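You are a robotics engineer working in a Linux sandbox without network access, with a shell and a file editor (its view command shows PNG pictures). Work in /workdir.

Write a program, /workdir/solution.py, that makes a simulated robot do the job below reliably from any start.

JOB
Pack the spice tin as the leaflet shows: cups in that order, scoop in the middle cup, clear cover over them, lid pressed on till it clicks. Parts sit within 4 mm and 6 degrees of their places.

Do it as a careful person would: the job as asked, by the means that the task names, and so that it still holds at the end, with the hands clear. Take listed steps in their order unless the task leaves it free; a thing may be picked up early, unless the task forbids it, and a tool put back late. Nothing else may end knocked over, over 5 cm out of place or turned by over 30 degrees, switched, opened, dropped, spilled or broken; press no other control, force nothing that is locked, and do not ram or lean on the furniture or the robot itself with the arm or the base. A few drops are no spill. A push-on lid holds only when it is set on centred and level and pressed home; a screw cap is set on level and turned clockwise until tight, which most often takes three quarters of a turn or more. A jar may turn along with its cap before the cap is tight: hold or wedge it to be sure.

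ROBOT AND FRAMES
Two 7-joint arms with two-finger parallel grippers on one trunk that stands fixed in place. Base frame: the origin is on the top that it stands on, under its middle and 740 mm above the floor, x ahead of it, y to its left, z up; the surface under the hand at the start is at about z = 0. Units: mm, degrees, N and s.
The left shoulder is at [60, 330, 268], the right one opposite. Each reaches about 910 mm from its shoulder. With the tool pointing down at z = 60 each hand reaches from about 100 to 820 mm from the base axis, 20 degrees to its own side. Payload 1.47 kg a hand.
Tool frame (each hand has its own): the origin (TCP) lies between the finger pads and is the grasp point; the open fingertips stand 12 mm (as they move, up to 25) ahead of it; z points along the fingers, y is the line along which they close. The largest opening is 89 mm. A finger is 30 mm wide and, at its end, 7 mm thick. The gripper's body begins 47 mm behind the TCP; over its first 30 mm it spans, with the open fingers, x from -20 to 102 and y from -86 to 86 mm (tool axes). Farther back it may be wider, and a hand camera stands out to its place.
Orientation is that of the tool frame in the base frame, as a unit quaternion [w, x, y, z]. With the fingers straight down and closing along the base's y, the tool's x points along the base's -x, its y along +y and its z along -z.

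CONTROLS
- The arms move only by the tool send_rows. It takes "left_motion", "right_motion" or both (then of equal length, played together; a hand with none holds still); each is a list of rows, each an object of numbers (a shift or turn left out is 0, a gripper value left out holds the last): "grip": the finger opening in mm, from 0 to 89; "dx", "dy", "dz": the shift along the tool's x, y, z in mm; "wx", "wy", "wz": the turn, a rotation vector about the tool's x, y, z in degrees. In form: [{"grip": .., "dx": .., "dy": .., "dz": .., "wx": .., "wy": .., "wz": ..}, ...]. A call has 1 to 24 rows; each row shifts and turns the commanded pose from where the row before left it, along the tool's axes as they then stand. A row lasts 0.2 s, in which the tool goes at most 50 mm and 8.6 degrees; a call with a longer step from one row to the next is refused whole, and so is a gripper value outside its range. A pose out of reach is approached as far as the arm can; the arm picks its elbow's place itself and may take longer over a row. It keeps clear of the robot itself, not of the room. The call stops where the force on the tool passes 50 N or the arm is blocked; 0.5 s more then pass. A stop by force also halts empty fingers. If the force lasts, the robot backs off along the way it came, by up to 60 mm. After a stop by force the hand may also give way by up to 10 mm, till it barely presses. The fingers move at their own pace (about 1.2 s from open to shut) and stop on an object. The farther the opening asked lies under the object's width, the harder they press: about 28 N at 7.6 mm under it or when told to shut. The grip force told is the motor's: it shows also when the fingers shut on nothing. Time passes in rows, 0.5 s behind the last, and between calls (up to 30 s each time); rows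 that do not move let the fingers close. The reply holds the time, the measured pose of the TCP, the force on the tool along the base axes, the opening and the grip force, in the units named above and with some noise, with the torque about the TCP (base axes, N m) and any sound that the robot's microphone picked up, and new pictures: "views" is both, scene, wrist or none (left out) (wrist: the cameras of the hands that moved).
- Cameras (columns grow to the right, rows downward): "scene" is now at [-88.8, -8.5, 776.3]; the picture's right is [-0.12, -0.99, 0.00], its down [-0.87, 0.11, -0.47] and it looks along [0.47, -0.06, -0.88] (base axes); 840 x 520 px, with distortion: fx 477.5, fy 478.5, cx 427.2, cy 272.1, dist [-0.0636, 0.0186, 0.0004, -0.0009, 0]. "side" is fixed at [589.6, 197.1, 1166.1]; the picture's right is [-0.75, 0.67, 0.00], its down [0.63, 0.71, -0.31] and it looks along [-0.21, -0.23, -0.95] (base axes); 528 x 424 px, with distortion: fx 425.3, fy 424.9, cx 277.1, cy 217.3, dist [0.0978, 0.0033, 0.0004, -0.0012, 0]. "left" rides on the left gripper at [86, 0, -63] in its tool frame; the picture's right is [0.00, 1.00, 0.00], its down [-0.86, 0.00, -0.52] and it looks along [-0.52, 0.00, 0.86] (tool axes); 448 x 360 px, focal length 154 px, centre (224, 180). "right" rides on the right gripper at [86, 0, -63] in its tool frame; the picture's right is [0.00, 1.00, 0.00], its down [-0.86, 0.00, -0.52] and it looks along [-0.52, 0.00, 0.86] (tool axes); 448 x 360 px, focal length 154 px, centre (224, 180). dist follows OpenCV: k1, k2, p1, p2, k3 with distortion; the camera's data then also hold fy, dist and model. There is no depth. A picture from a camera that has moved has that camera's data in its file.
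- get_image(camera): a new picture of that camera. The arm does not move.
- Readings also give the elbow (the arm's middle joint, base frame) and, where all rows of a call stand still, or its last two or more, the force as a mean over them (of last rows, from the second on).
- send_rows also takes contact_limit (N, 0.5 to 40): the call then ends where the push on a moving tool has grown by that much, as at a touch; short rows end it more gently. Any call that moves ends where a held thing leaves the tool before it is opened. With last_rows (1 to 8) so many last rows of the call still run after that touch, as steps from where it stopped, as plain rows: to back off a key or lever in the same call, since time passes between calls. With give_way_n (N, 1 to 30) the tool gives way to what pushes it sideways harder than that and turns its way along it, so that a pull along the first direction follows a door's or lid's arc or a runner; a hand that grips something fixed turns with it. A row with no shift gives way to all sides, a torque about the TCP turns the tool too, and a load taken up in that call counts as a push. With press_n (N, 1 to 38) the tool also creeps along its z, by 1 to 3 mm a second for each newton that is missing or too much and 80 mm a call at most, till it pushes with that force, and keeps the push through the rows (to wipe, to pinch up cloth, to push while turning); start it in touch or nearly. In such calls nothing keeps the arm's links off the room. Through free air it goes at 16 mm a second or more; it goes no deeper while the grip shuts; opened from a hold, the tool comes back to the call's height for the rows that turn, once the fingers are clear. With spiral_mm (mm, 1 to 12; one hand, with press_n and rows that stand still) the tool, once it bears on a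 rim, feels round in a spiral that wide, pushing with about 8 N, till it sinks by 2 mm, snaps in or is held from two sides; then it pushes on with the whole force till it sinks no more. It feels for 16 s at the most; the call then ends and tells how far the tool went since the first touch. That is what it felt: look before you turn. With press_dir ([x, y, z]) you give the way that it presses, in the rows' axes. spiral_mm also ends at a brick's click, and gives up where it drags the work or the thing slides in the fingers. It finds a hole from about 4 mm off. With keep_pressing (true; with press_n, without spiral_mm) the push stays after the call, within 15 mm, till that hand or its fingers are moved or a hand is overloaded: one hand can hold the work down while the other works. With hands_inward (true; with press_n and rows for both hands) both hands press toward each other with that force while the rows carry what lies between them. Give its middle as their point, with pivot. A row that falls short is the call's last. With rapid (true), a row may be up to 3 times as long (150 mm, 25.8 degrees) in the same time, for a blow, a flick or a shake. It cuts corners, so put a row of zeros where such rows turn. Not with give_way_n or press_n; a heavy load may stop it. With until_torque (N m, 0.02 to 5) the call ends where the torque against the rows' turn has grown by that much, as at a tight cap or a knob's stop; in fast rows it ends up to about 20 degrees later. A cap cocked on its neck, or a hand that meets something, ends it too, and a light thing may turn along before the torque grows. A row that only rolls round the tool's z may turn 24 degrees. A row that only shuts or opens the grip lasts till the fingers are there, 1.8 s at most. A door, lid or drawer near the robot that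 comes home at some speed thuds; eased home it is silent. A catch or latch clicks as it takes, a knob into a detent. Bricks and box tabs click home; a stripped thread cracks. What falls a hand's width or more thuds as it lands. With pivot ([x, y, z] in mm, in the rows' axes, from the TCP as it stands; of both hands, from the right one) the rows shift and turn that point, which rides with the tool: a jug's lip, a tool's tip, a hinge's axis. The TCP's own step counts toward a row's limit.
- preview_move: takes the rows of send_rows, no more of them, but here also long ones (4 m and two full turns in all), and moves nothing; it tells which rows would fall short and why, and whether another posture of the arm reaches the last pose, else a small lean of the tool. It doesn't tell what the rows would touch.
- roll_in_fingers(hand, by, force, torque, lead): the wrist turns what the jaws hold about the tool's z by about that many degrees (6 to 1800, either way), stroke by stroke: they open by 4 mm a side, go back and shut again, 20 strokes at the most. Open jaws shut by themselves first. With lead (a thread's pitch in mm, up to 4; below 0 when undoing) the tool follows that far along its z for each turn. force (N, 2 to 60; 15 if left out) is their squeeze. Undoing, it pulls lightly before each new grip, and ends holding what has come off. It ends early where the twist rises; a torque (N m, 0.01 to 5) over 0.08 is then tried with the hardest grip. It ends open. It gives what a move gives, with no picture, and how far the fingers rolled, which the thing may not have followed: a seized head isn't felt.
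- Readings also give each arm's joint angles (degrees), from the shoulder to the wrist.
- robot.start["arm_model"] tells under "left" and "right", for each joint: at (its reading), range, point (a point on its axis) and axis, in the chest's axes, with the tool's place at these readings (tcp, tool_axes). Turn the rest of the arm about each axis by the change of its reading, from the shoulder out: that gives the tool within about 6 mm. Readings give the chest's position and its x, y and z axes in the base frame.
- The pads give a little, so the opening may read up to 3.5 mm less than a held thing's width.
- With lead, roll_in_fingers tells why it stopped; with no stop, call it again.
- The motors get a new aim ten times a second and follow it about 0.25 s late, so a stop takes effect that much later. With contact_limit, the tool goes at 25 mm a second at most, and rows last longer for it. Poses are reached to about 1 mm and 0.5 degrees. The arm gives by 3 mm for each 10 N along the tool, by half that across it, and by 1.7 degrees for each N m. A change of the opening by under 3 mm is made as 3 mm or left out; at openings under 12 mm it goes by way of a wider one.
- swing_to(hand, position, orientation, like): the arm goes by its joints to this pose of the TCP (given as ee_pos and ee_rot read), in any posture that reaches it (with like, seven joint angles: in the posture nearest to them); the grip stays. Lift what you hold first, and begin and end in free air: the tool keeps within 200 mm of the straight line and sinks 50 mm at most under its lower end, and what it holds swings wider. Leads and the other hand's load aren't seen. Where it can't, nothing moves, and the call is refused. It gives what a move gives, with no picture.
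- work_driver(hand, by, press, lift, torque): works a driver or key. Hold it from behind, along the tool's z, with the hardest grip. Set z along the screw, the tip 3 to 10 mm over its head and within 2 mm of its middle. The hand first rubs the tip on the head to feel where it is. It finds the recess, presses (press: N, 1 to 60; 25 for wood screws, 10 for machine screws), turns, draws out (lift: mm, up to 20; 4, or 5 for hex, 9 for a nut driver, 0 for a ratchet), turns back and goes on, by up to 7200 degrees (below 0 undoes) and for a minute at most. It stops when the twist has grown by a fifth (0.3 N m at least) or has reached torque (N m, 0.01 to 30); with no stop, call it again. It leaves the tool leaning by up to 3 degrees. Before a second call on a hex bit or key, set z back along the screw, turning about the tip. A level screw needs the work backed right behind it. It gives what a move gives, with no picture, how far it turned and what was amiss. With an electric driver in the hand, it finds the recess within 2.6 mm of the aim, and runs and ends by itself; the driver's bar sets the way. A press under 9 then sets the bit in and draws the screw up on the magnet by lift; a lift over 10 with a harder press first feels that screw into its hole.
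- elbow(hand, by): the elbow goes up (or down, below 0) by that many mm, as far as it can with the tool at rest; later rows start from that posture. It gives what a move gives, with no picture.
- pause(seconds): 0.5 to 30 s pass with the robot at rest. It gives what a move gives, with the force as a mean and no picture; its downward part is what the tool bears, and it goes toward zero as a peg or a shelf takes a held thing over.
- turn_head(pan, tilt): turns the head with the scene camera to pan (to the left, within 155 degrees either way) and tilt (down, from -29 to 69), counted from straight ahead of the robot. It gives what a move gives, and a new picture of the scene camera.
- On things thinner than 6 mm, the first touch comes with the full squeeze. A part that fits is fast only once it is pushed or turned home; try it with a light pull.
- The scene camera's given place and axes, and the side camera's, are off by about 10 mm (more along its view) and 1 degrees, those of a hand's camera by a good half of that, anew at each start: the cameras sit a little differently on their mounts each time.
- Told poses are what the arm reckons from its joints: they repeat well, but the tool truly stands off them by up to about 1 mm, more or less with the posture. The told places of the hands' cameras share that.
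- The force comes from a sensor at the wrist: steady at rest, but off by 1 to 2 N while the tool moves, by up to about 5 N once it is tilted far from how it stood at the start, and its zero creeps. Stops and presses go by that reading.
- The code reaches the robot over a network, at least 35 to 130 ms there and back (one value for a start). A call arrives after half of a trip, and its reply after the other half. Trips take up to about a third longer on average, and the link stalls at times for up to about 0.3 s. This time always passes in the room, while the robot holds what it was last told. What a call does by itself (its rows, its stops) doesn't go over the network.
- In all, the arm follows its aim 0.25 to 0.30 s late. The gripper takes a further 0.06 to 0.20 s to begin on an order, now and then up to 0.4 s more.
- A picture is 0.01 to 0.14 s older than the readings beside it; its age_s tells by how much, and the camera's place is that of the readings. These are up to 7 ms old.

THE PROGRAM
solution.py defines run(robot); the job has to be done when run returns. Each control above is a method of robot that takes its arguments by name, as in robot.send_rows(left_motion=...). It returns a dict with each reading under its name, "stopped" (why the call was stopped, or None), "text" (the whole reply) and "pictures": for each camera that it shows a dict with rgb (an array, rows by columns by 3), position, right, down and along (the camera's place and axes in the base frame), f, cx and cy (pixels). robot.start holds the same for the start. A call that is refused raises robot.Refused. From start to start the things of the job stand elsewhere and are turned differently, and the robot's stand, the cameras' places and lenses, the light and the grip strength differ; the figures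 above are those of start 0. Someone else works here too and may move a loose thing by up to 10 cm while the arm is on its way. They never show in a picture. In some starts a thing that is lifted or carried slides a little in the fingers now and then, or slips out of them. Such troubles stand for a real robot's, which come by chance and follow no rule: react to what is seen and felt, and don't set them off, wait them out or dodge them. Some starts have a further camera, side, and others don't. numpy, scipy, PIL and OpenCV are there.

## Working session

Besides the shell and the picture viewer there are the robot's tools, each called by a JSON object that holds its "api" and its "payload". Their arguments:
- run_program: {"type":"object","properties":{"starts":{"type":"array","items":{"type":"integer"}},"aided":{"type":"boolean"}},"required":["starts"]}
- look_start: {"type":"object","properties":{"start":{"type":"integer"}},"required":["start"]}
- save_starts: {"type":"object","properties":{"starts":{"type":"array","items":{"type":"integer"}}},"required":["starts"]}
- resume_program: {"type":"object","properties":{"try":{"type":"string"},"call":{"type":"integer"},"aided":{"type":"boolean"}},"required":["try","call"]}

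Start 0 reads:
t: 0.0
left_ee_pos: [387.1, 59.0, 290.7]
left_ee_rot: [0.001, 0.0, 1.0, -0.002]
left_ft_force: [0.0, 0.0, 0.0]
left_torque: [0.0, 0.0, 0.0]
left_width: 88.8
left_grip_force: 0.0
left_joint angles: [35.3, -10.5, 3.9, 117.9, 0.8, 72.5, -141.1]
left_elbow: [56.0, 327.9, 566.2]
right_ee_pos: [396.8, -372.9, 268.8]
right_ee_rot: [0.0, 0.0, 1.0, 0.0]
right_ft_force: [0.0, 0.0, 0.0]
right_torque: [0.0, 0.0, 0.0]
right_width: 88.8
right_grip_force: 0.0
right_joint angles: [-56.5, -36.5, 39.3, 134.7, 22.8, 76.2, 151.0]
right_elbow: [10.1, -193.2, 528.1]
chest position: [0.0, 0.1, 268.0]
chest axes: [[1.0, 0.0, 0.0], [0.0, 1.0, 0.0], [0.0, 0.0, 1.0]]
head pan, tilt: [-6.9, 61.8]
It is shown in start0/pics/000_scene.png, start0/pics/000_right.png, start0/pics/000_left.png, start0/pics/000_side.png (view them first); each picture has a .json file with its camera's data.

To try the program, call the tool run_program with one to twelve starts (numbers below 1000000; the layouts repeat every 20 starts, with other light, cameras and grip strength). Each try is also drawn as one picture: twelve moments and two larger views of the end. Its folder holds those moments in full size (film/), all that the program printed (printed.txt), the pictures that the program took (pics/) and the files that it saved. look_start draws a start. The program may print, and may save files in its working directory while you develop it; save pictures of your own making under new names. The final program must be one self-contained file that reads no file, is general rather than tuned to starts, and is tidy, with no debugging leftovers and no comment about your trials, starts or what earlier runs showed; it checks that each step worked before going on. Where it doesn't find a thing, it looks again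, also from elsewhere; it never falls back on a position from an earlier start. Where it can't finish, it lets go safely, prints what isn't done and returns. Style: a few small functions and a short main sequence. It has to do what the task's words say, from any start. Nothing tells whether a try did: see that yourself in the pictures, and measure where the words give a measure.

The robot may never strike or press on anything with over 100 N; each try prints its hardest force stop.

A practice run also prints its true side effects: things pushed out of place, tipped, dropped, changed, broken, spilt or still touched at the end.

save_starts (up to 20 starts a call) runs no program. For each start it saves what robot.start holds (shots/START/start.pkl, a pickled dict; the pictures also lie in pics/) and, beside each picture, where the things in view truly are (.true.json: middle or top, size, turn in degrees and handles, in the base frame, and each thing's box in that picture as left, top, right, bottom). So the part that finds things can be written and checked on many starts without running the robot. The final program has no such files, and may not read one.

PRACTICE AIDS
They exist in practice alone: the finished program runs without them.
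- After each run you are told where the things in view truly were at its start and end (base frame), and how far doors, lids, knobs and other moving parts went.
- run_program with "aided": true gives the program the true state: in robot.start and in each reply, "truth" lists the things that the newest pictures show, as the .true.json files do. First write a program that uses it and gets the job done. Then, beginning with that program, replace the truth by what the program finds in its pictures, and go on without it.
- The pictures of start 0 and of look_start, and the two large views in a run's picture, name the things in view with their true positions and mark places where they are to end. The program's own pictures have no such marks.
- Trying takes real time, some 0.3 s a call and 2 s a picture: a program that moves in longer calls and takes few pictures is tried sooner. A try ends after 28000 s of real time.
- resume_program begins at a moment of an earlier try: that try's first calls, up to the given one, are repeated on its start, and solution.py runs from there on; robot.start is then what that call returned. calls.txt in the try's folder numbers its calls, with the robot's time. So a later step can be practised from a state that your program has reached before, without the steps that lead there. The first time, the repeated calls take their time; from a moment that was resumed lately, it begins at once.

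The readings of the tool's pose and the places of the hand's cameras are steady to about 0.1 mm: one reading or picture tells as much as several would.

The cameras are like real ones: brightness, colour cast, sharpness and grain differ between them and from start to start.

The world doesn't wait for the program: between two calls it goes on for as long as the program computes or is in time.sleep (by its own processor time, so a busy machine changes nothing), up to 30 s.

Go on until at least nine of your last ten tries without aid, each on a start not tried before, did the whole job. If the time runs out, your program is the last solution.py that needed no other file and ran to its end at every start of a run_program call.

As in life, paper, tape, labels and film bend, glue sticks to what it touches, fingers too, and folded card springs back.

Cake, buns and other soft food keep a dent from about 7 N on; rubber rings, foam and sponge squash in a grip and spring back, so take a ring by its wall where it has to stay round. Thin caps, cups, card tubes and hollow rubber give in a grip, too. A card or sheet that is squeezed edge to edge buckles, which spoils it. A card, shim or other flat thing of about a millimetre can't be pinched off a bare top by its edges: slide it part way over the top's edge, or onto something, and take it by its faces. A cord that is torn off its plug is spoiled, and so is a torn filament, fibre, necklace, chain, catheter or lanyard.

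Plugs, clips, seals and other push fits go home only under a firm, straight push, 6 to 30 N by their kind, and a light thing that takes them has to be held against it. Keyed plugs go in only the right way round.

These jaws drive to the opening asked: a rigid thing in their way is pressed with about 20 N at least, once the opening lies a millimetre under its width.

```bash
cd /workdir; ls -laR . | head -50; cat start0/pics/*.json; nproc; free -g; python3 -c "import cv2, numpy, scipy; print(cv2.__version__, numpy.__version__, scipy.__version__)"
```

```text
.:
total 16
drwxr-xr-x  4 agent agent 4096 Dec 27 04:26 .
drwxr-xr-x 22 root  root  4096 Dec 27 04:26 ..
drwxr-xr-x  2 agent agent 4096 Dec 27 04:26 pics
drwxr-xr-x  3 agent agent 4096 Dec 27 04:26 start0

./pics:
total 8
drwxr-xr-x 2 agent agent 4096 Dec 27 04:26 .
drwxr-xr-x 4 agent agent 4096 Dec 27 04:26 ..

./start0:
total 12
drwxr-xr-x 3 agent agent 4096 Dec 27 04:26 .
drwxr-xr-x 4 agent agent 4096 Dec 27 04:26 ..
drwxr-xr-x 2 agent agent 4096 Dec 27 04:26 pics

./start0/pics:
total 1312
drwxr-xr-x 2 agent agent   4096 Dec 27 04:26 .
drwxr-xr-x 3 agent agent   4096 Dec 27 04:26 ..
-rw-r--r-- 1 agent agent    191 Jan  1  1970 000_left.json
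-rw-r--r-- 1 agent agent 261697 Jan  1  1970 000_left.png
-rw-r--r-- 1 agent agent    193 Jan  1  1970 000_right.json
-rw-r--r-- 1 agent agent 194564 Jan  1  1970 000_right.png
-rw-r--r-- 1 agent agent    274 Jan  1  1970 000_scene.json
-rw-r--r-- 1 agent agent 538179 Jan  1  1970 000_scene.png
-rw-r--r-- 1 agent agent    274 Jan  1  1970 000_side.json
-rw-r--r-- 1 agent agent 318723 Jan  1  1970 000_side.png
{"position": [300.1, 59.6, 353.6], "right": [0.0005, 1.0, -0.004], "down": [0.8555, 0.0016, 0.5178], "along": [0.5178, -0.0037, -0.8555], "f": 154.0, "cx": 224.0, "cy": 180.0, "age_s": 0.016}{"position": [309.7, -373.1, 331.8], "right": [-0.0004, 1.0, -0.001], "down": [0.8561, 0.0008, 0.5169], "along": [0.5169, -0.0007, -0.8561], "f": 154.0, "cx": 224.0, "cy": 180.0, "age_s": 0.02}{"position": [-88.8, -8.5, 776.3], "right": [-0.1196, -0.9928, 0.0], "down": [-0.8746, 0.1054, -0.4732], "along": [0.4698, -0.0566, -0.8809], "f": 477.5, "cx": 427.2, "cy": 272.1, "fy": 478.5, "dist": [-0.0636, 0.0186, 0.0004, -0.0009, 0], "model": "radial", "age_s": 0.023}{"position": [589.6, 197.1, 1166.1], "right": [-0.7454, 0.6666, 0.0], "down": [0.6336, 0.7085, -0.3109], "along": [-0.2072, -0.2317, -0.9504], "f": 425.3, "cx": 277.1, "cy": 217.3, "fy": 424.9, "dist": [0.0978, 0.0033, 0.0004, -0.0012, 0], "model": "radial", "age_s": 0.108}2
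               total        used        free      shared  buff/cache   available
Mem:               3           0           3           0           0           3
Swap:              0           0           0
4.12.0 2.3.5 1.16.1
```

View /workdir/start0/pics/000_scene.png

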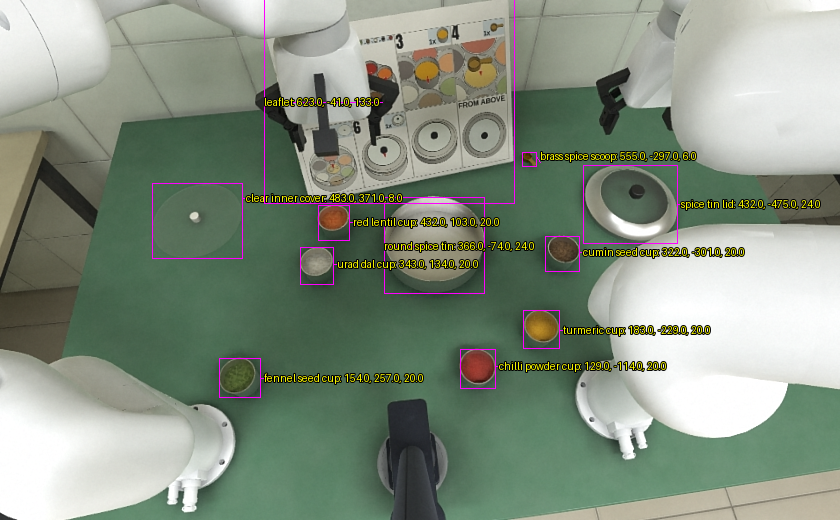

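View /workdir/start0/pics/000_right.png

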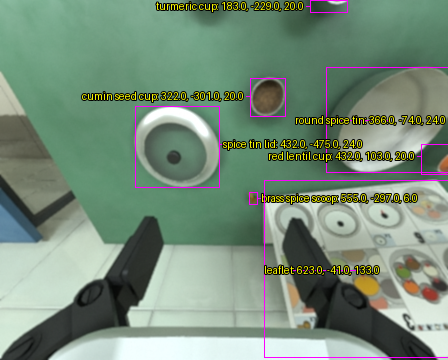

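View /workdir/start0/pics/000_left.png

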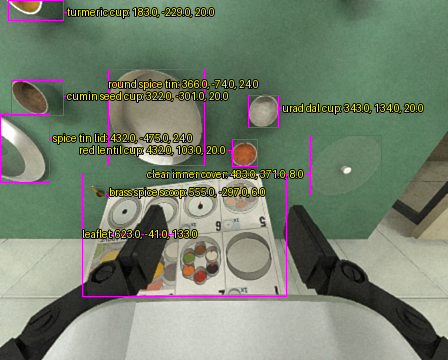

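View /workdir/start0/pics/000_side.png

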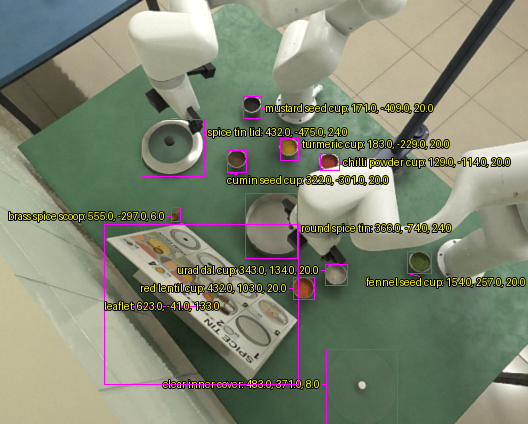

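{"api": "save_starts", "payload": {"starts": [0,1,2,3,4,5,6,7,8,9,10,11,12,13,14,15,16,17,18,19]}}

```text
shots/0: start.pkl, pics/000_scene.true.json, pics/000_right.true.json, pics/000_left.true.json, pics/000_side.true.json
shots/1: start.pkl, pics/000_scene.true.json, pics/000_right.true.json, pics/000_left.true.json, pics/000_side.true.json
shots/2: start.pkl, pics/000_scene.true.json, pics/000_right.true.json, pics/000_left.true.json, pics/000_side.true.json
shots/3: start.pkl, pics/000_scene.true.json, pics/000_right.true.json, pics/000_left.true.json, pics/000_side.true.json
shots/4: start.pkl, pics/000_scene.true.json, pics/000_right.true.json, pics/000_left.true.json, pics/000_side.true.json
shots/5: start.pkl, pics/000_scene.true.json, pics/000_right.true.json, pics/000_left.true.json, pics/000_side.true.json
shots/6: start.pkl, pics/000_scene.true.json, pics/000_right.true.json, pics/000_left.true.json, pics/000_side.true.json
shots/7: start.pkl, pics/000_scene.true.json, pics/000_right.true.json, pics/000_left.true.json, pics/000_side.true.json
shots/8: start.pkl, pics/000_scene.true.json, pics/000_right.true.json, pics/000_left.true.json, pics/000_side.true.json
shots/9: start.pkl, pics/000_scene.true.json, pics/000_right.true.json, pics/000_left.true.json, pics/000_side.true.json
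shots/10: start.pkl, pics/000_scene.true.json, pics/000_right.true.json, pics/000_left.true.json, pics/000_side.true.json
shots/11: start.pkl, pics/000_scene.true.json, pics/000_right.true.json, pics/000_left.true.json, pics/000_side.true.json
shots/12: start.pkl, pics/000_scene.true.json, pics/000_right.true.json, pics/000_left.true.json, pics/000_side.true.json
shots/13: start.pkl, pics/000_scene.true.json, pics/000_right.true.json, pics/000_left.true.json, pics/000_side.true.json
shots/14: start.pkl, pics/000_scene.true.json, pics/000_right.true.json, pics/000_left.true.json, pics/000_side.true.json
shots/15: start.pkl, pics/000_scene.true.json, pics/000_right.true.json, pics/000_left.true.json, pics/000_side.true.json
shots/16: start.pkl, pics/000_scene.true.json, pics/000_right.true.json, pics/000_left.true.json, pics/000_side.true.json
shots/17: start.pkl, pics/000_scene.true.json, pics/000_right.true.json, pics/000_left.true.json, pics/000_side.true.json
shots/18: start.pkl, pics/000_scene.true.json, pics/000_right.true.json, pics/000_left.true.json, pics/000_side.true.json
shots/19: start.pkl, pics/000_scene.true.json, pics/000_right.true.json, pics/000_left.true.json, pics/000_side.true.json
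```

{"api": "look_start", "payload": {"start": 1}}

```text
t: 0.0
left_ee_pos: [427.5, 320.1, 266.8]
left_ee_rot: [0.001, -0.001, 1.0, 0.0]
left_ft_force: [0.0, 0.0, 0.0]
left_torque: [0.0, 0.0, 0.0]
left_width: 88.8
left_grip_force: 0.0
left_joint angles: [70.6, -41.6, -53.7, 129.4, -32.9, 80.1, -148.5]
left_elbow: [43.0, 505.0, 508.0]
right_ee_pos: [441.0, -140.2, 244.3]
right_ee_rot: [0.001, -0.001, 1.0, 0.001]
right_ft_force: [0.0, 0.0, 0.0]
right_torque: [0.0, 0.0, 0.0]
right_width: 88.8
right_grip_force: 0.0
right_joint angles: [52.1, -9.9, -24.1, 124.0, -4.4, 65.0, -150.0]
right_elbow: [75.0, -345.9, 565.2]
chest position: [0.0, 0.1, 267.9]
chest axes: [[1.0, 0.0, 0.0], [0.0, 1.0, 0.0], [0.0, 0.0, 1.0]]
head pan, tilt: [7.5, 62.3]
pictures: runs/002_start1/pics/000_scene.png, runs/002_start1/pics/000_right.png, runs/002_start1/pics/000_left.png, runs/002_start1/pics/000_side.png
```

```bash
cd /workdir; ls shots/0 shots/0/pics; python3 -c "
import json,pickle
for c in ['scene','side','left']:
    print(c)
    d=json.load(open(f'shots/0/pics/000_{c}.true.json'))
    print(json.dumps(d))
s=pickle.load(open('shots/0/start.pkl','rb'))
for k,v in s.items():
    if k=='pictures':
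        for c,p in v.items(): print(c,{a:(b if a!='rgb' else b.shape) for a,b in p.items()})
    else: print(k,repr(v))
"
```

```text
shots/0:
pics
start.pkl

shots/0/pics:
000_left.json
000_left.png
000_left.true.json
000_right.json
000_right.png
000_right.true.json
000_scene.json
000_scene.png
000_scene.true.json
000_side.json
000_side.png
000_side.true.json
scene
{"time_s": 0.0, "things": [{"name": "round spice tin", "centre": [366.0, -74.0, 24.0], "size": [177.0, 177.0, 48.0], "yaw": -102.0, "tilt": 0, "foot_top_z": [0.0, 48.0], "box": [384, 197, 484, 293]}, {"name": "turmeric cup", "centre": [183.0, -229.0, 20.0], "size": [56.0, 55.0, 40.0], "yaw": -16.0, "tilt": 0, "foot_top_z": [0.0, 40.0], "box": [523, 310, 559, 348]}, {"name": "chilli powder cup", "centre": [129.0, -114.0, 20.0], "size": [56.0, 55.0, 40.0], "yaw": -146.0, "tilt": 0, "foot_top_z": [0.0, 40.0], "box": [460, 349, 495, 388]}, {"name": "mustard seed cup", "centre": [171.0, -409.0, 20.0], "size": [56.0, 55.0, 40.0], "yaw": 69.0, "tilt": 0, "foot_top_z": [0.0, 40.0]}, {"name": "urad dal cup", "centre": [343.0, 134.0, 20.0], "size": [56.0, 55.0, 40.0], "yaw": 117.0, "tilt": 0, "foot_top_z": [0.0, 40.0], "box": [300, 247, 333, 284]}, {"name": "cumin seed cup", "centre": [322.0, -301.0, 20.0], "size": [56.0, 55.0, 40.0], "yaw": -79.0, "tilt": 0, "foot_top_z": [0.0, 40.0], "box": [545, 236, 579, 271]}, {"name": "fennel seed cup", "centre": [154.0, 257.0, 20.0], "size": [56.0, 55.0, 40.0], "yaw": 45.0, "tilt": 0, "foot_top_z": [0.0, 40.0], "box": [219, 358, 260, 397]}, {"name": "red lentil cup", "centre": [432.0, 103.0, 20.0], "size": [56.0, 55.0, 40.0], "yaw": -178.0, "tilt": 0, "foot_top_z": [0.0, 40.0], "box": [318, 205, 349, 240]}, {"name": "brass spice scoop", "centre": [555.0, -297.0, 6.0], "size": [38.0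, 20.0, 11.0], "yaw": -157.0, "tilt": 0, "foot_top_z": [0.0, 11.0], "box": [522, 152, 536, 166]}, {"name": "clear inner cover", "centre": [483.0, 371.0, 8.0], "size": [171.0, 171.0, 16.0], "yaw": -44.0, "tilt": 0, "foot_top_z": [0.0, 16.0], "box": [152, 183, 242, 258]}, {"name": "spice tin lid", "centre": [432.0, -475.0, 24.0], "size": [185.0, 185.0, 47.0], "yaw": -20.0, "tilt": 0, "foot_top_z": [0.0, 47.0], "box": [583, 165, 677, 243]}, {"name": "leaflet", "centre": [623.0, -41.0, 133.0], "size": [420.0, 193.0, 265.0], "yaw": -81.0, "tilt": 0, "foot_top_z": [0.0, 265.0], "box": [264, -2, 514, 203]}]}
side
{"time_s": 0.0, "things": [{"name": "round spice tin", "centre": [366.0, -74.0, 24.0], "size": [177.0, 177.0, 48.0], "yaw": -102.0, "tilt": 0, "foot_top_z": [0.0, 48.0], "box": [245, 193, 297, 258]}, {"name": "turmeric cup", "centre": [183.0, -229.0, 20.0], "size": [56.0, 55.0, 40.0], "yaw": -16.0, "tilt": 0, "foot_top_z": [0.0, 40.0], "box": [280, 138, 298, 160]}, {"name": "chilli powder cup", "centre": [129.0, -114.0, 20.0], "size": [56.0, 55.0, 40.0], "yaw": -146.0, "tilt": 0, "foot_top_z": [0.0, 40.0], "box": [320, 153, 339, 170]}, {"name": "mustard seed cup", "centre": [171.0, -409.0, 20.0], "size": [56.0, 55.0, 40.0], "yaw": 69.0, "tilt": 0, "foot_top_z": [0.0, 40.0], "box": [243, 96, 261, 118]}, {"name": "urad dal cup", "centre": [343.0, 134.0, 20.0], "size": [56.0, 55.0, 40.0], "yaw": 117.0, "tilt": 0, "foot_top_z": [0.0, 40.0], "box": [325, 264, 347, 285]}, {"name": "cumin seed cup", "centre": [322.0, -301.0, 20.0], "size": [56.0, 55.0, 40.0], "yaw": -79.0, "tilt": 0, "foot_top_z": [0.0, 40.0], "box": [227, 150, 246, 172]}, {"name": "fennel seed cup", "centre": [154.0, 257.0, 20.0], "size": [56.0, 55.0, 40.0], "yaw": 45.0, "tilt": 0, "foot_top_z": [0.0, 40.0],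 "box": [407, 251, 431, 273]}, {"name": "red lentil cup", "centre": [432.0, 103.0, 20.0], "size": [56.0, 55.0, 40.0], "yaw": -178.0, "tilt": 0, "foot_top_z": [0.0, 40.0], "box": [293, 277, 314, 299]}, {"name": "brass spice scoop", "centre": [555.0, -297.0, 6.0], "size": [38.0, 20.0, 11.0], "yaw": -157.0, "tilt": 0, "foot_top_z": [0.0, 11.0], "box": [171, 207, 180, 221]}, {"name": "clear inner cover", "centre": [483.0, 371.0, 8.0], "size": [171.0, 171.0, 16.0], "yaw": -44.0, "tilt": 0, "foot_top_z": [0.0, 16.0], "box": [326, 349, 397, 425]}, {"name": "spice tin lid", "centre": [432.0, -475.0, 24.0], "size": [185.0, 185.0, 47.0], "yaw": -20.0, "tilt": 0, "foot_top_z": [0.0, 47.0], "box": [141, 119, 204, 176]}, {"name": "leaflet", "centre": [623.0, -41.0, 133.0], "size": [420.0, 193.0, 265.0], "yaw": -81.0, "tilt": 0, "foot_top_z": [0.0, 265.0], "box": [104, 224, 298, 384]}]}
left
{"time_s": 0.0, "things": [{"name": "round spice tin", "centre": [366.0, -74.0, 24.0], "size": [177.0, 177.0, 48.0], "yaw": -102.0, "tilt": 0, "foot_top_z": [0.0, 48.0], "box": [108, 69, 204, 165]}, {"name": "turmeric cup", "centre": [183.0, -229.0, 20.0], "size": [56.0, 55.0, 40.0], "yaw": -16.0, "tilt": 0, "foot_top_z": [0.0, 40.0], "box": [8, 0, 63, 20]}, {"name": "chilli powder cup", "centre": [129.0, -114.0, 20.0], "size": [56.0, 55.0, 40.0], "yaw": -146.0, "tilt": 0, "foot_top_z": [0.0, 40.0]}, {"name": "mustard seed cup", "centre": [171.0, -409.0, 20.0], "size": [56.0, 55.0, 40.0], "yaw": 69.0, "tilt": 0, "foot_top_z": [0.0, 40.0]}, {"name": "urad dal cup", "centre": [343.0, 134.0, 20.0], "size": [56.0, 55.0, 40.0], "yaw": 117.0, "tilt": 0, "foot_top_z": [0.0, 40.0], "box": [248, 95, 278, 127]}, {"name": "cumin seed cup", "centre": [322.0, -301.0, 20.0], "size": [56.0, 55.0, 40.0], "yaw": -79.0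, "tilt": 0, "foot_top_z": [0.0, 40.0], "box": [11, 80, 63, 115]}, {"name": "fennel seed cup", "centre": [154.0, 257.0, 20.0], "size": [56.0, 55.0, 40.0], "yaw": 45.0, "tilt": 0, "foot_top_z": [0.0, 40.0]}, {"name": "red lentil cup", "centre": [432.0, 103.0, 20.0], "size": [56.0, 55.0, 40.0], "yaw": -178.0, "tilt": 0, "foot_top_z": [0.0, 40.0], "box": [232, 139, 257, 166]}, {"name": "brass spice scoop", "centre": [555.0, -297.0, 6.0], "size": [38.0, 20.0, 11.0], "yaw": -157.0, "tilt": 0, "foot_top_z": [0.0, 11.0], "box": [91, 187, 105, 197]}, {"name": "clear inner cover", "centre": [483.0, 371.0, 8.0], "size": [171.0, 171.0, 16.0], "yaw": -44.0, "tilt": 0, "foot_top_z": [0.0, 16.0], "box": [310, 135, 381, 195]}, {"name": "spice tin lid", "centre": [432.0, -475.0, 24.0], "size": [185.0, 185.0, 47.0], "yaw": -20.0, "tilt": 0, "foot_top_z": [0.0, 47.0], "box": [0, 114, 49, 182]}, {"name": "leaflet", "centre": [623.0, -41.0, 133.0], "size": [420.0, 193.0, 265.0], "yaw": -81.0, "tilt": 0, "foot_top_z": [0.0, 265.0], "box": [82, 173, 286, 296]}]}
stopped None
text 't: 0.0\nleft_ee_pos: [387.1, 59.0, 290.7]\nleft_ee_rot: [0.001, 0.0, 1.0, -0.002]\nleft_ft_force: [0.0, 0.0, 0.0]\nleft_torque: [0.0, 0.0, 0.0]\nleft_width: 88.8\nleft_grip_force: 0.0\nleft_joint angles: [35.3, -10.5, 3.9, 117.9, 0.8, 72.5, -141.1]\nleft_elbow: [56.0, 327.9, 566.2]\nright_ee_pos: [396.8, -372.9, 268.8]\nright_ee_rot: [0.0, 0.0, 1.0, 0.0]\nright_ft_force: [0.0, 0.0, 0.0]\nright_torque: [0.0, 0.0, 0.0]\nright_width: 88.8\nright_grip_force: 0.0\nright_joint angles: [-56.5, -36.5, 39.3, 134.7, 22.8, 76.2, 151.0]\nright_elbow: [10.1, -193.2, 528.1]\nchest position: [0.0, 0.1, 268.0]\nchest axes: [[1.0, 0.0, 0.0], [0.0, 1.0, 0.0], [0.0, 0.0, 1.0]]\nhead pan, tilt: [-6.9, 61.8]'
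t 0.0
left_ee_pos [387.1, 59.0, 290.7]
left_ee_rot [0.001, 0.0, 1.0, -0.002]
left_ft_force [0.0, 0.0, 0.0]
left_torque [0.0, 0.0, 0.0]
left_width 88.8
left_grip_force 0.0
left_joint angles [35.3, -10.5, 3.9, 117.9, 0.8, 72.5, -141.1]
left_elbow [56.0, 327.9, 566.2]
right_ee_pos [396.8, -372.9, 268.8]
right_ee_rot [0.0, 0.0, 1.0, 0.0]
right_ft_force [0.0, 0.0, 0.0]
right_torque [0.0, 0.0, 0.0]
right_width 88.8
right_grip_force 0.0
right_joint angles [-56.5, -36.5, 39.3, 134.7, 22.8, 76.2, 151.0]
right_elbow [10.1, -193.2, 528.1]
chest position [0.0, 0.1, 268.0]
chest axes [[1.0, 0.0, 0.0], [0.0, 1.0, 0.0], [0.0, 0.0, 1.0]]
head pan, tilt [-6.9, 61.8]
scene {'position': array([-88.8,  -8.5, 776.3]), 'right': array([-0.1196, -0.9928,  0.    ]), 'down': array([-0.8746,  0.1054, -0.4732]), 'along': array([ 0.4698, -0.0566, -0.8809]), 'f': 477.5, 'cx': 427.2, 'cy': 272.1, 'fy': 478.5, 'dist': array([-0.0636,  0.0186,  0.0004, -0.0009,  0.    ]), 'model': 'radial', 'age_s': 0.023, 'rgb': (520, 840, 3)}
right {'position': array([ 309.7, -373.1,  331.8]), 'right': array([-4.e-04,  1.e+00, -1.e-03]), 'down': array([8.561e-01, 8.000e-04, 5.169e-01]), 'along': array([ 5.169e-01, -7.000e-04, -8.561e-01]), 'f': 154.0, 'cx': 224.0, 'cy': 180.0, 'age_s': 0.02, 'rgb': (360, 448, 3)}
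left {'position': array([300.1,  59.6, 353.6]), 'right': array([ 5.e-04,  1.e+00, -4.e-03]), 'down': array([0.8555, 0.0016, 0.5178]), 'along': array([ 0.5178, -0.0037, -0.8555]), 'f': 154.0, 'cx': 224.0, 'cy': 180.0, 'age_s': 0.016, 'rgb': (360, 448, 3)}
side {'position': array([ 589.6,  197.1, 1166.1]), 'right': array([-0.7454,  0.6666,  0.    ]), 'down': array([ 0.6336,  0.7085, -0.3109]), 'along': array([-0.2072, -0.2317, -0.9504]), 'f': 425.3, 'cx': 277.1, 'cy': 217.3, 'fy': 424.9, 'dist': array([ 0.0978,  0.0033,  0.0004, -0.0012,  0.    ]), 'model': 'radial', 'age_s': 0.108, 'rgb': (424, 528, 3)}
arm_model {'left': {'at': [35.34, -10.55, 3.93, 117.89, 0.84, 72.47, -141.09], 'range': [[-175.0, 175.0], [-116.0, 118.0], [-175.0, 175.0], [-3.0, 181.0], [-175.0, 175.0], [-95.0, 178.0], [-175.0, 175.0]], 'point': [[60.0, 330.0, 0.0], [60.0, 330.0, 0.0], [16.2, 361.0, 288.1], [56.2, 328.3, 297.7], [327.7, 107.4, 269.4], [327.7, 107.4, 269.4], [386.9, 59.3, 172.6]], 'axis': [[0.0, 0.0, -1.0], [0.5784, 0.8158, 0.0], [0.1493, -0.1059, -0.9831], [0.6319, 0.7749, 0.0125], [-0.742, 0.6003, 0.2985], [0.6286, 0.7777, -0.0014], [-0.0013, 0.0028, 1.0]], 'slides': [False, False, False, False, False, False, False], 'tcp': [387.1, 58.9, 22.8], 'tool_axes': [[-1.0, 0.0006, -0.0013], [0.0006, 1.0, -0.0028], [0.0013, -0.0028, -1.0]]}, 'right': {'at': [-56.53, -36.55, 39.28, 134.72, 22.84, 76.22, 151.03], 'range': [[-175.0, 175.0], [-116.0, 118.0], [-175.0, 175.0], [-3.0, 181.0], [-175.0, 175.0], [-95.0, 178.0], [-175.0, 175.0]], 'point': [[60.0, -330.0, 0.0], [60.0, -330.0, 0.0], [-36.2, -184.4, 235.4], [9.5, -193.4, 259.6], [330.1, -336.2, 247.6], [330.1, -336.2, 247.6], [396.6, -373.0, 150.6]], 'axis': [[0.0, 0.0, 1.0], [0.8342, 0.5515, 0.0], [-0.3284, 0.4968, 0.8034], [0.3652, 0.8512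, -0.377], [0.85, -0.47, -0.2378], [0.4839, 0.8751, -0.0001], [0.0003, -0.0003, -1.0]], 'slides': [False, False, False, False, False, False, False], 'tcp': [396.7, -373.1, 0.8], 'tool_axes': [[-1.0, -0.0005, -0.0003], [-0.0005, 1.0, -0.0003], [0.0003, -0.0003, -1.0]]}}
```

View /workdir/runs/002_start1/pics/000_scene.png

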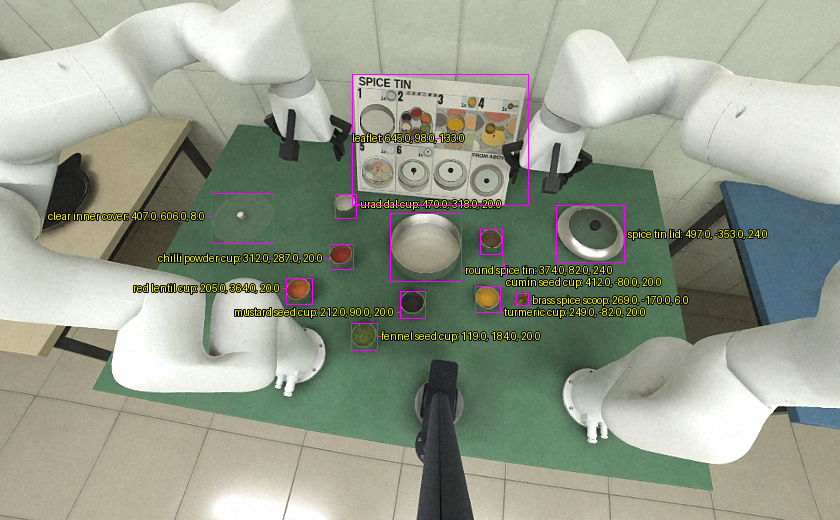

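```bash
cd /workdir; mkdir -p dev view; python3 -c "
import json,pickle,glob
for s in range(20):
    st=pickle.load(open(f'shots/{s}/start.pkl','rb'))
    T={}
    for f in glob.glob(f'shots/{s}/pics/*.true.json'):
        for t in json.load(open(f))['things']: T[t['name']]=t
    print('==',s,list(st['pictures']),st['left_ee_pos'],st['right_ee_pos'],st['head pan, tilt'],st['chest position'])
    for n,t in T.items(): print('   ',n,t['centre'],t['size'],t['yaw'],t['tilt'],t['foot_top_z'], [k for k in t if k not in ('name','centre','size','yaw','tilt','foot_top_z','box')])
" > view/all.txt; head -70 view/all.txt; grep == view/all.txt; python3 -c "
import cv2,numpy as np
ims=[cv2.imread(f'shots/{s}/pics/000_scene.png') for s in range(20)]
for k in range(0,20,4):
    cv2.imwrite(f'view/m{k}.png',np.vstack([np.hstack(ims[k:k+2]),np.hstack(ims[k+2:k+4])]))
im=ims[1][60:215,340:540]
cv2.imwrite('view/l1.png',cv2.resize(im,None,fx=6,fy=6,interpolation=cv2.INTER_CUBIC))
"
```

```text
== 0 ['scene', 'right', 'left', 'side'] [387.1, 59.0, 290.7] [396.8, -372.9, 268.8] [-6.9, 61.8] [0.0, 0.1, 268.0]
    round spice tin [366.0, -74.0, 24.0] [177.0, 177.0, 48.0] -102.0 0 [0.0, 48.0] []
    turmeric cup [183.0, -229.0, 20.0] [56.0, 55.0, 40.0] -16.0 0 [0.0, 40.0] []
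    chilli powder cup [129.0, -114.0, 20.0] [56.0, 55.0, 40.0] -146.0 0 [0.0, 40.0] []
    mustard seed cup [171.0, -409.0, 20.0] [56.0, 55.0, 40.0] 69.0 0 [0.0, 40.0] []
    urad dal cup [343.0, 134.0, 20.0] [56.0, 55.0, 40.0] 117.0 0 [0.0, 40.0] []
    cumin seed cup [322.0, -301.0, 20.0] [56.0, 55.0, 40.0] -79.0 0 [0.0, 40.0] []
    fennel seed cup [154.0, 257.0, 20.0] [56.0, 55.0, 40.0] 45.0 0 [0.0, 40.0] []
    red lentil cup [432.0, 103.0, 20.0] [56.0, 55.0, 40.0] -178.0 0 [0.0, 40.0] []
    brass spice scoop [555.0, -297.0, 6.0] [38.0, 20.0, 11.0] -157.0 0 [0.0, 11.0] []
    clear inner cover [483.0, 371.0, 8.0] [171.0, 171.0, 16.0] -44.0 0 [0.0, 16.0] []
    spice tin lid [432.0, -475.0, 24.0] [185.0, 185.0, 47.0] -20.0 0 [0.0, 47.0] []
    leaflet [623.0, -41.0, 133.0] [420.0, 193.0, 265.0] -81.0 0 [0.0, 265.0] []
== 1 ['scene', 'right', 'left', 'side'] [427.5, 320.1, 266.8] [441.0, -140.2, 244.3] [7.5, 62.3] [0.0, 0.1, 267.9]
    round spice tin [374.0, 82.0, 24.0] [177.0, 177.0, 48.0] -78.0 0 [0.0, 48.0] []
    turmeric cup [249.0, -82.0, 20.0] [56.0, 55.0, 40.0] -117.0 0 [0.0, 40.0] []
    chilli powder cup [312.0, 287.0, 20.0] [56.0, 55.0, 40.0] -72.0 0 [0.0, 40.0] []
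    mustard seed cup [212.0, 90.0, 20.0] [56.0, 55.0, 40.0] 42.0 0 [0.0, 40.0] []
    urad dal cup [470.0, 318.0, 20.0] [56.0, 55.0, 40.0] 80.0 0 [0.0, 40.0] []
    cumin seed cup [412.0, -80.0, 20.0] [56.0, 55.0, 40.0] 163.0 0 [0.0, 40.0] []
    fennel seed cup [119.0, 184.0, 20.0] [56.0, 55.0, 40.0] 42.0 0 [0.0, 40.0] []
    red lentil cup [205.0, 364.0, 20.0] [56.0, 55.0, 40.0] -72.0 0 [0.0, 40.0] []
    brass spice scoop [269.0, -170.0, 6.0] [38.0, 20.0, 11.0] 148.0 0 [0.0, 11.0] []
    clear inner cover [407.0, 606.0, 8.0] [171.0, 171.0, 16.0] -21.0 0 [0.0, 16.0] []
    spice tin lid [497.0, -353.0, 24.0] [185.0, 185.0, 47.0] -130.0 0 [0.0, 47.0] []
    leaflet [645.0, 98.0, 133.0] [420.0, 193.0, 265.0] -89.0 0 [0.0, 265.0] []
== 2 ['scene', 'right', 'left', 'side'] [400.6, 522.6, 285.1] [461.1, 37.6, 270.4] [9.1, 59.1] [-0.0, 0.1, 268.1]
    round spice tin [340.0, 200.0, 24.0] [177.0, 177.0, 48.0] -90.0 0 [0.0, 48.0] []
    turmeric cup [477.0, 6.0, 20.0] [56.0, 55.0, 40.0] -129.0 0 [0.0, 40.0] []
    chilli powder cup [142.0, 497.0, 20.0] [56.0, 55.0, 40.0] 6.0 0 [0.0, 40.0] []
    mustard seed cup [308.0, 58.0, 20.0] [56.0, 55.0, 40.0] 173.0 0 [0.0, 40.0] []
    urad dal cup [223.0, 359.0, 20.0] [56.0, 55.0, 40.0] -26.0 0 [0.0, 40.0] []
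    cumin seed cup [495.0, 153.0, 20.0] [56.0, 55.0, 40.0] 86.0 0 [0.0, 40.0] []
    fennel seed cup [388.0, 428.0, 20.0] [56.0, 55.0, 40.0] -58.0 0 [0.0, 40.0] []
    red lentil cup [504.0, 497.0, 20.0] [56.0, 55.0, 40.0] 1.0 0 [0.0, 40.0] []
    brass spice scoop [378.0, -23.0, 6.0] [38.0, 20.0, 11.0] 101.0 0 [0.0, 11.0] []
    clear inner cover [448.0, 675.0, 8.0] [171.0, 171.0, 16.0] -160.0 0 [0.0, 16.0] []
    spice tin lid [376.0, -274.0, 24.0] [185.0, 185.0, 47.0] -51.0 0 [0.0, 47.0] []
    leaflet [655.0, 217.0, 133.0] [420.0, 193.0, 265.0] -91.0 0 [0.0, 265.0] []
== 3 ['scene', 'right', 'left', 'side'] [481.7, 343.2, 279.6] [386.1, -66.4, 306.8] [8.6, 62.2] [-0.1, -0.0, 268.1]
    round spice tin [267.0, 1.0, 24.0] [177.0, 177.0, 48.0] 91.0 0 [0.0, 48.0] []
    turmeric cup [437.0, 104.0, 20.0] [56.0, 55.0, 40.0] 26.0 0 [0.0, 40.0] []
    chilli powder cup [477.0, 330.0, 20.0] [56.0, 55.0, 40.0] -57.0 0 [0.0, 40.0] []
    mustard seed cup [465.0, 1.0, 20.0] [56.0, 55.0, 40.0] 49.0 0 [0.0, 40.0] []
    urad dal cup [276.0, 298.0, 20.0] [56.0, 55.0, 40.0] 17.0 0 [0.0, 40.0] []
    cumin seed cup [221.0, 200.0, 20.0] [56.0, 55.0, 40.0] 121.0 0 [0.0, 40.0] []
    fennel seed cup [394.0, 238.0, 20.0] [56.0, 55.0, 40.0] 31.0 0 [0.0, 40.0] []
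    red lentil cup [228.0, 397.0, 20.0] [56.0, 55.0, 40.0] -50.0 0 [0.0, 40.0] []
    brass spice scoop [133.0, -117.0, 6.0] [38.0, 20.0, 11.0] 118.0 0 [0.0, 11.0] []
    clear inner cover [450.0, 519.0, 8.0] [171.0, 171.0, 16.0] 41.0 0 [0.0, 16.0] []
    spice tin lid [366.0, -328.0, 24.0] [185.0, 185.0, 47.0] -164.0 0 [0.0, 47.0] []
    leaflet [641.0, 54.0, 133.0] [420.0, 193.0, 265.0] -93.0 0 [0.0, 265.0] []
== 4 ['scene', 'right', 'left', 'side'] [457.3, 343.0, 262.4] [385.9, -67.3, 316.9] [8.7, 62.0] [-0.0, -0.0, 267.9]
    round spice tin [215.0, 41.0, 24.0] [177.0, 177.0, 48.0] -92.0 0 [0.0, 48.0] []
    turmeric cup [451.0, -85.0, 20.0] [56.0, 55.0, 40.0] 52.0 0 [0.0, 40.0] []
    chilli powder cup [432.0, 328.0, 20.0] [56.0, 55.0, 40.0] 159.0 0 [0.0, 40.0] []
    mustard seed cup [228.0, -125.0, 20.0] [56.0, 55.0, 40.0] 37.0 0 [0.0, 40.0] []
    urad dal cup [199.0, 252.0, 20.0] [56.0, 55.0, 40.0] -21.0 0 [0.0, 40.0] []
    cumin seed cup [395.0, 117.0, 20.0] [56.0, 55.0, 40.0] -154.0 0 [0.0, 40.0] []
    fennel seed cup [327.0, 227.0, 20.0] [56.0, 55.0, 40.0] 3.0 0 [0.0, 40.0] []
    red lentil cup [366.0, 20.0, 20.0] [56.0, 55.0, 40.0] -128.0 0 [0.0, 40.0] []
    brass spice scoop [379.0, -82.0, 6.0] [38.0, 20.0, 11.0] 116.0 0 [0.0, 11.0] []
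    clear inner cover [239.0, 496.0, 8.0] [171.0, 171.0, 16.0] -165.0 0 [0.0, 16.0] []
    spice tin lid [493.0, -368.0, 24.0] [185.0, 185.0, 47.0] -154.0 0 [0.0, 47.0] []
    leaflet [627.0, 134.0, 133.0] [420.0, 193.0, 265.0] -83.0 0 [0.0, 265.0] []
== 5 ['scene', 'right', 'left', 'side'] [406.3, 221.1, 325.9] [491.5, -110.7, 282.7] [11.4, 62.6] [0.1, 0.0, 268.1]
    round spice tin [332.0, 115.0, 24.0] [177.0, 177.0, 48.0] -99.0 0 [0.0, 48.0] []
    turmeric cup [123.0, 83.0, 20.0] [56.0, 55.0, 40.0] -82.0 0 [0.0, 40.0] []
    chilli powder cup [280.0, 335.0, 20.0] [56.0, 55.0, 40.0] 100.0 0 [0.0, 40.0] []
    mustard seed cup [304.0, -94.0, 20.0] [56.0, 55.0, 40.0] -94.0 0 [0.0, 40.0] []
== 0 ['scene', 'right', 'left', 'side'] [387.1, 59.0, 290.7] [396.8, -372.9, 268.8] [-6.9, 61.8] [0.0, 0.1, 268.0]
== 1 ['scene', 'right', 'left', 'side'] [427.5, 320.1, 266.8] [441.0, -140.2, 244.3] [7.5, 62.3] [0.0, 0.1, 267.9]
== 2 ['scene', 'right', 'left', 'side'] [400.6, 522.6, 285.1] [461.1, 37.6, 270.4] [9.1, 59.1] [-0.0, 0.1, 268.1]
== 3 ['scene', 'right', 'left', 'side'] [481.7, 343.2, 279.6] [386.1, -66.4, 306.8] [8.6, 62.2] [-0.1, -0.0, 268.1]
== 4 ['scene', 'right', 'left', 'side'] [457.3, 343.0, 262.4] [385.9, -67.3, 316.9] [8.7, 62.0] [-0.0, -0.0, 267.9]
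== 5 ['scene', 'right', 'left', 'side'] [406.3, 221.1, 325.9] [491.5, -110.7, 282.7] [11.4, 62.6] [0.1, 0.0, 268.1]
== 6 ['scene', 'right', 'left', 'side'] [469.5, 351.5, 294.7] [433.8, -330.0, 295.5] [21.3, 68.8] [0.0, -0.0, 268.0]
== 7 ['scene', 'right', 'left', 'side'] [400.0, 232.8, 310.4] [376.0, -108.9, 338.2] [12.7, 61.2] [0.1, -0.0, 268.0]
== 8 ['scene', 'right', 'left', 'side'] [401.5, 352.8, 296.0] [383.3, -80.2, 304.7] [8.5, 62.1] [0.0, 0.1, 268.1]
== 9 ['scene', 'right', 'left', 'side'] [412.0, 210.5, 272.6] [357.5, -159.7, 332.9] [1.9, 63.5] [-0.1, -0.1, 267.9]
== 10 ['scene', 'right', 'left', 'side'] [529.8, 9.6, 275.1] [387.0, -353.2, 313.0] [-8.8, 61.3] [0.2, -0.0, 268.0]
== 11 ['scene', 'right', 'left', 'side'] [386.7, 253.1, 328.6] [450.8, -102.6, 241.1] [9.4, 64.0] [0.1, -0.1, 268.0]
== 12 ['scene', 'right', 'left', 'side'] [410.0, 215.2, 254.3] [419.2, -196.5, 271.4] [8.2, 62.2] [0.2, -0.1, 268.0]
== 13 ['scene', 'right', 'left', 'side'] [534.9, 350.5, 276.7] [665.0, -331.0, 216.2] [2.9, 64.4] [0.3, 0.0, 268.0]
== 14 ['scene', 'right', 'left', 'side'] [384.2, -76.4, 333.9] [365.3, -521.6, 250.4] [-24.9, 62.5] [0.0, -0.1, 268.2]
== 15 ['scene', 'right', 'left', 'side'] [379.5, 264.6, 294.1] [383.8, -77.6, 320.9] [4.0, 60.9] [-0.0, 0.0, 268.2]
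== 16 ['scene', 'right', 'left', 'side'] [379.6, 96.3, 335.2] [355.0, -164.7, 319.1] [1.3, 66.2] [0.1, -0.0, 268.1]
== 17 ['scene', 'right', 'left', 'side'] [372.1, 121.6, 308.8] [402.5, -228.0, 276.0] [-3.9, 63.6] [0.1, -0.0, 268.1]
== 18 ['scene', 'right', 'left', 'side'] [443.0, 135.8, 287.7] [356.9, -160.9, 321.5] [-2.3, 63.0] [0.0, 0.1, 268.0]
== 19 ['scene', 'right', 'left', 'side'] [350.3, 517.1, 348.1] [390.6, 32.0, 297.7] [22.3, 61.5] [0.0, -0.0, 268.1]
```

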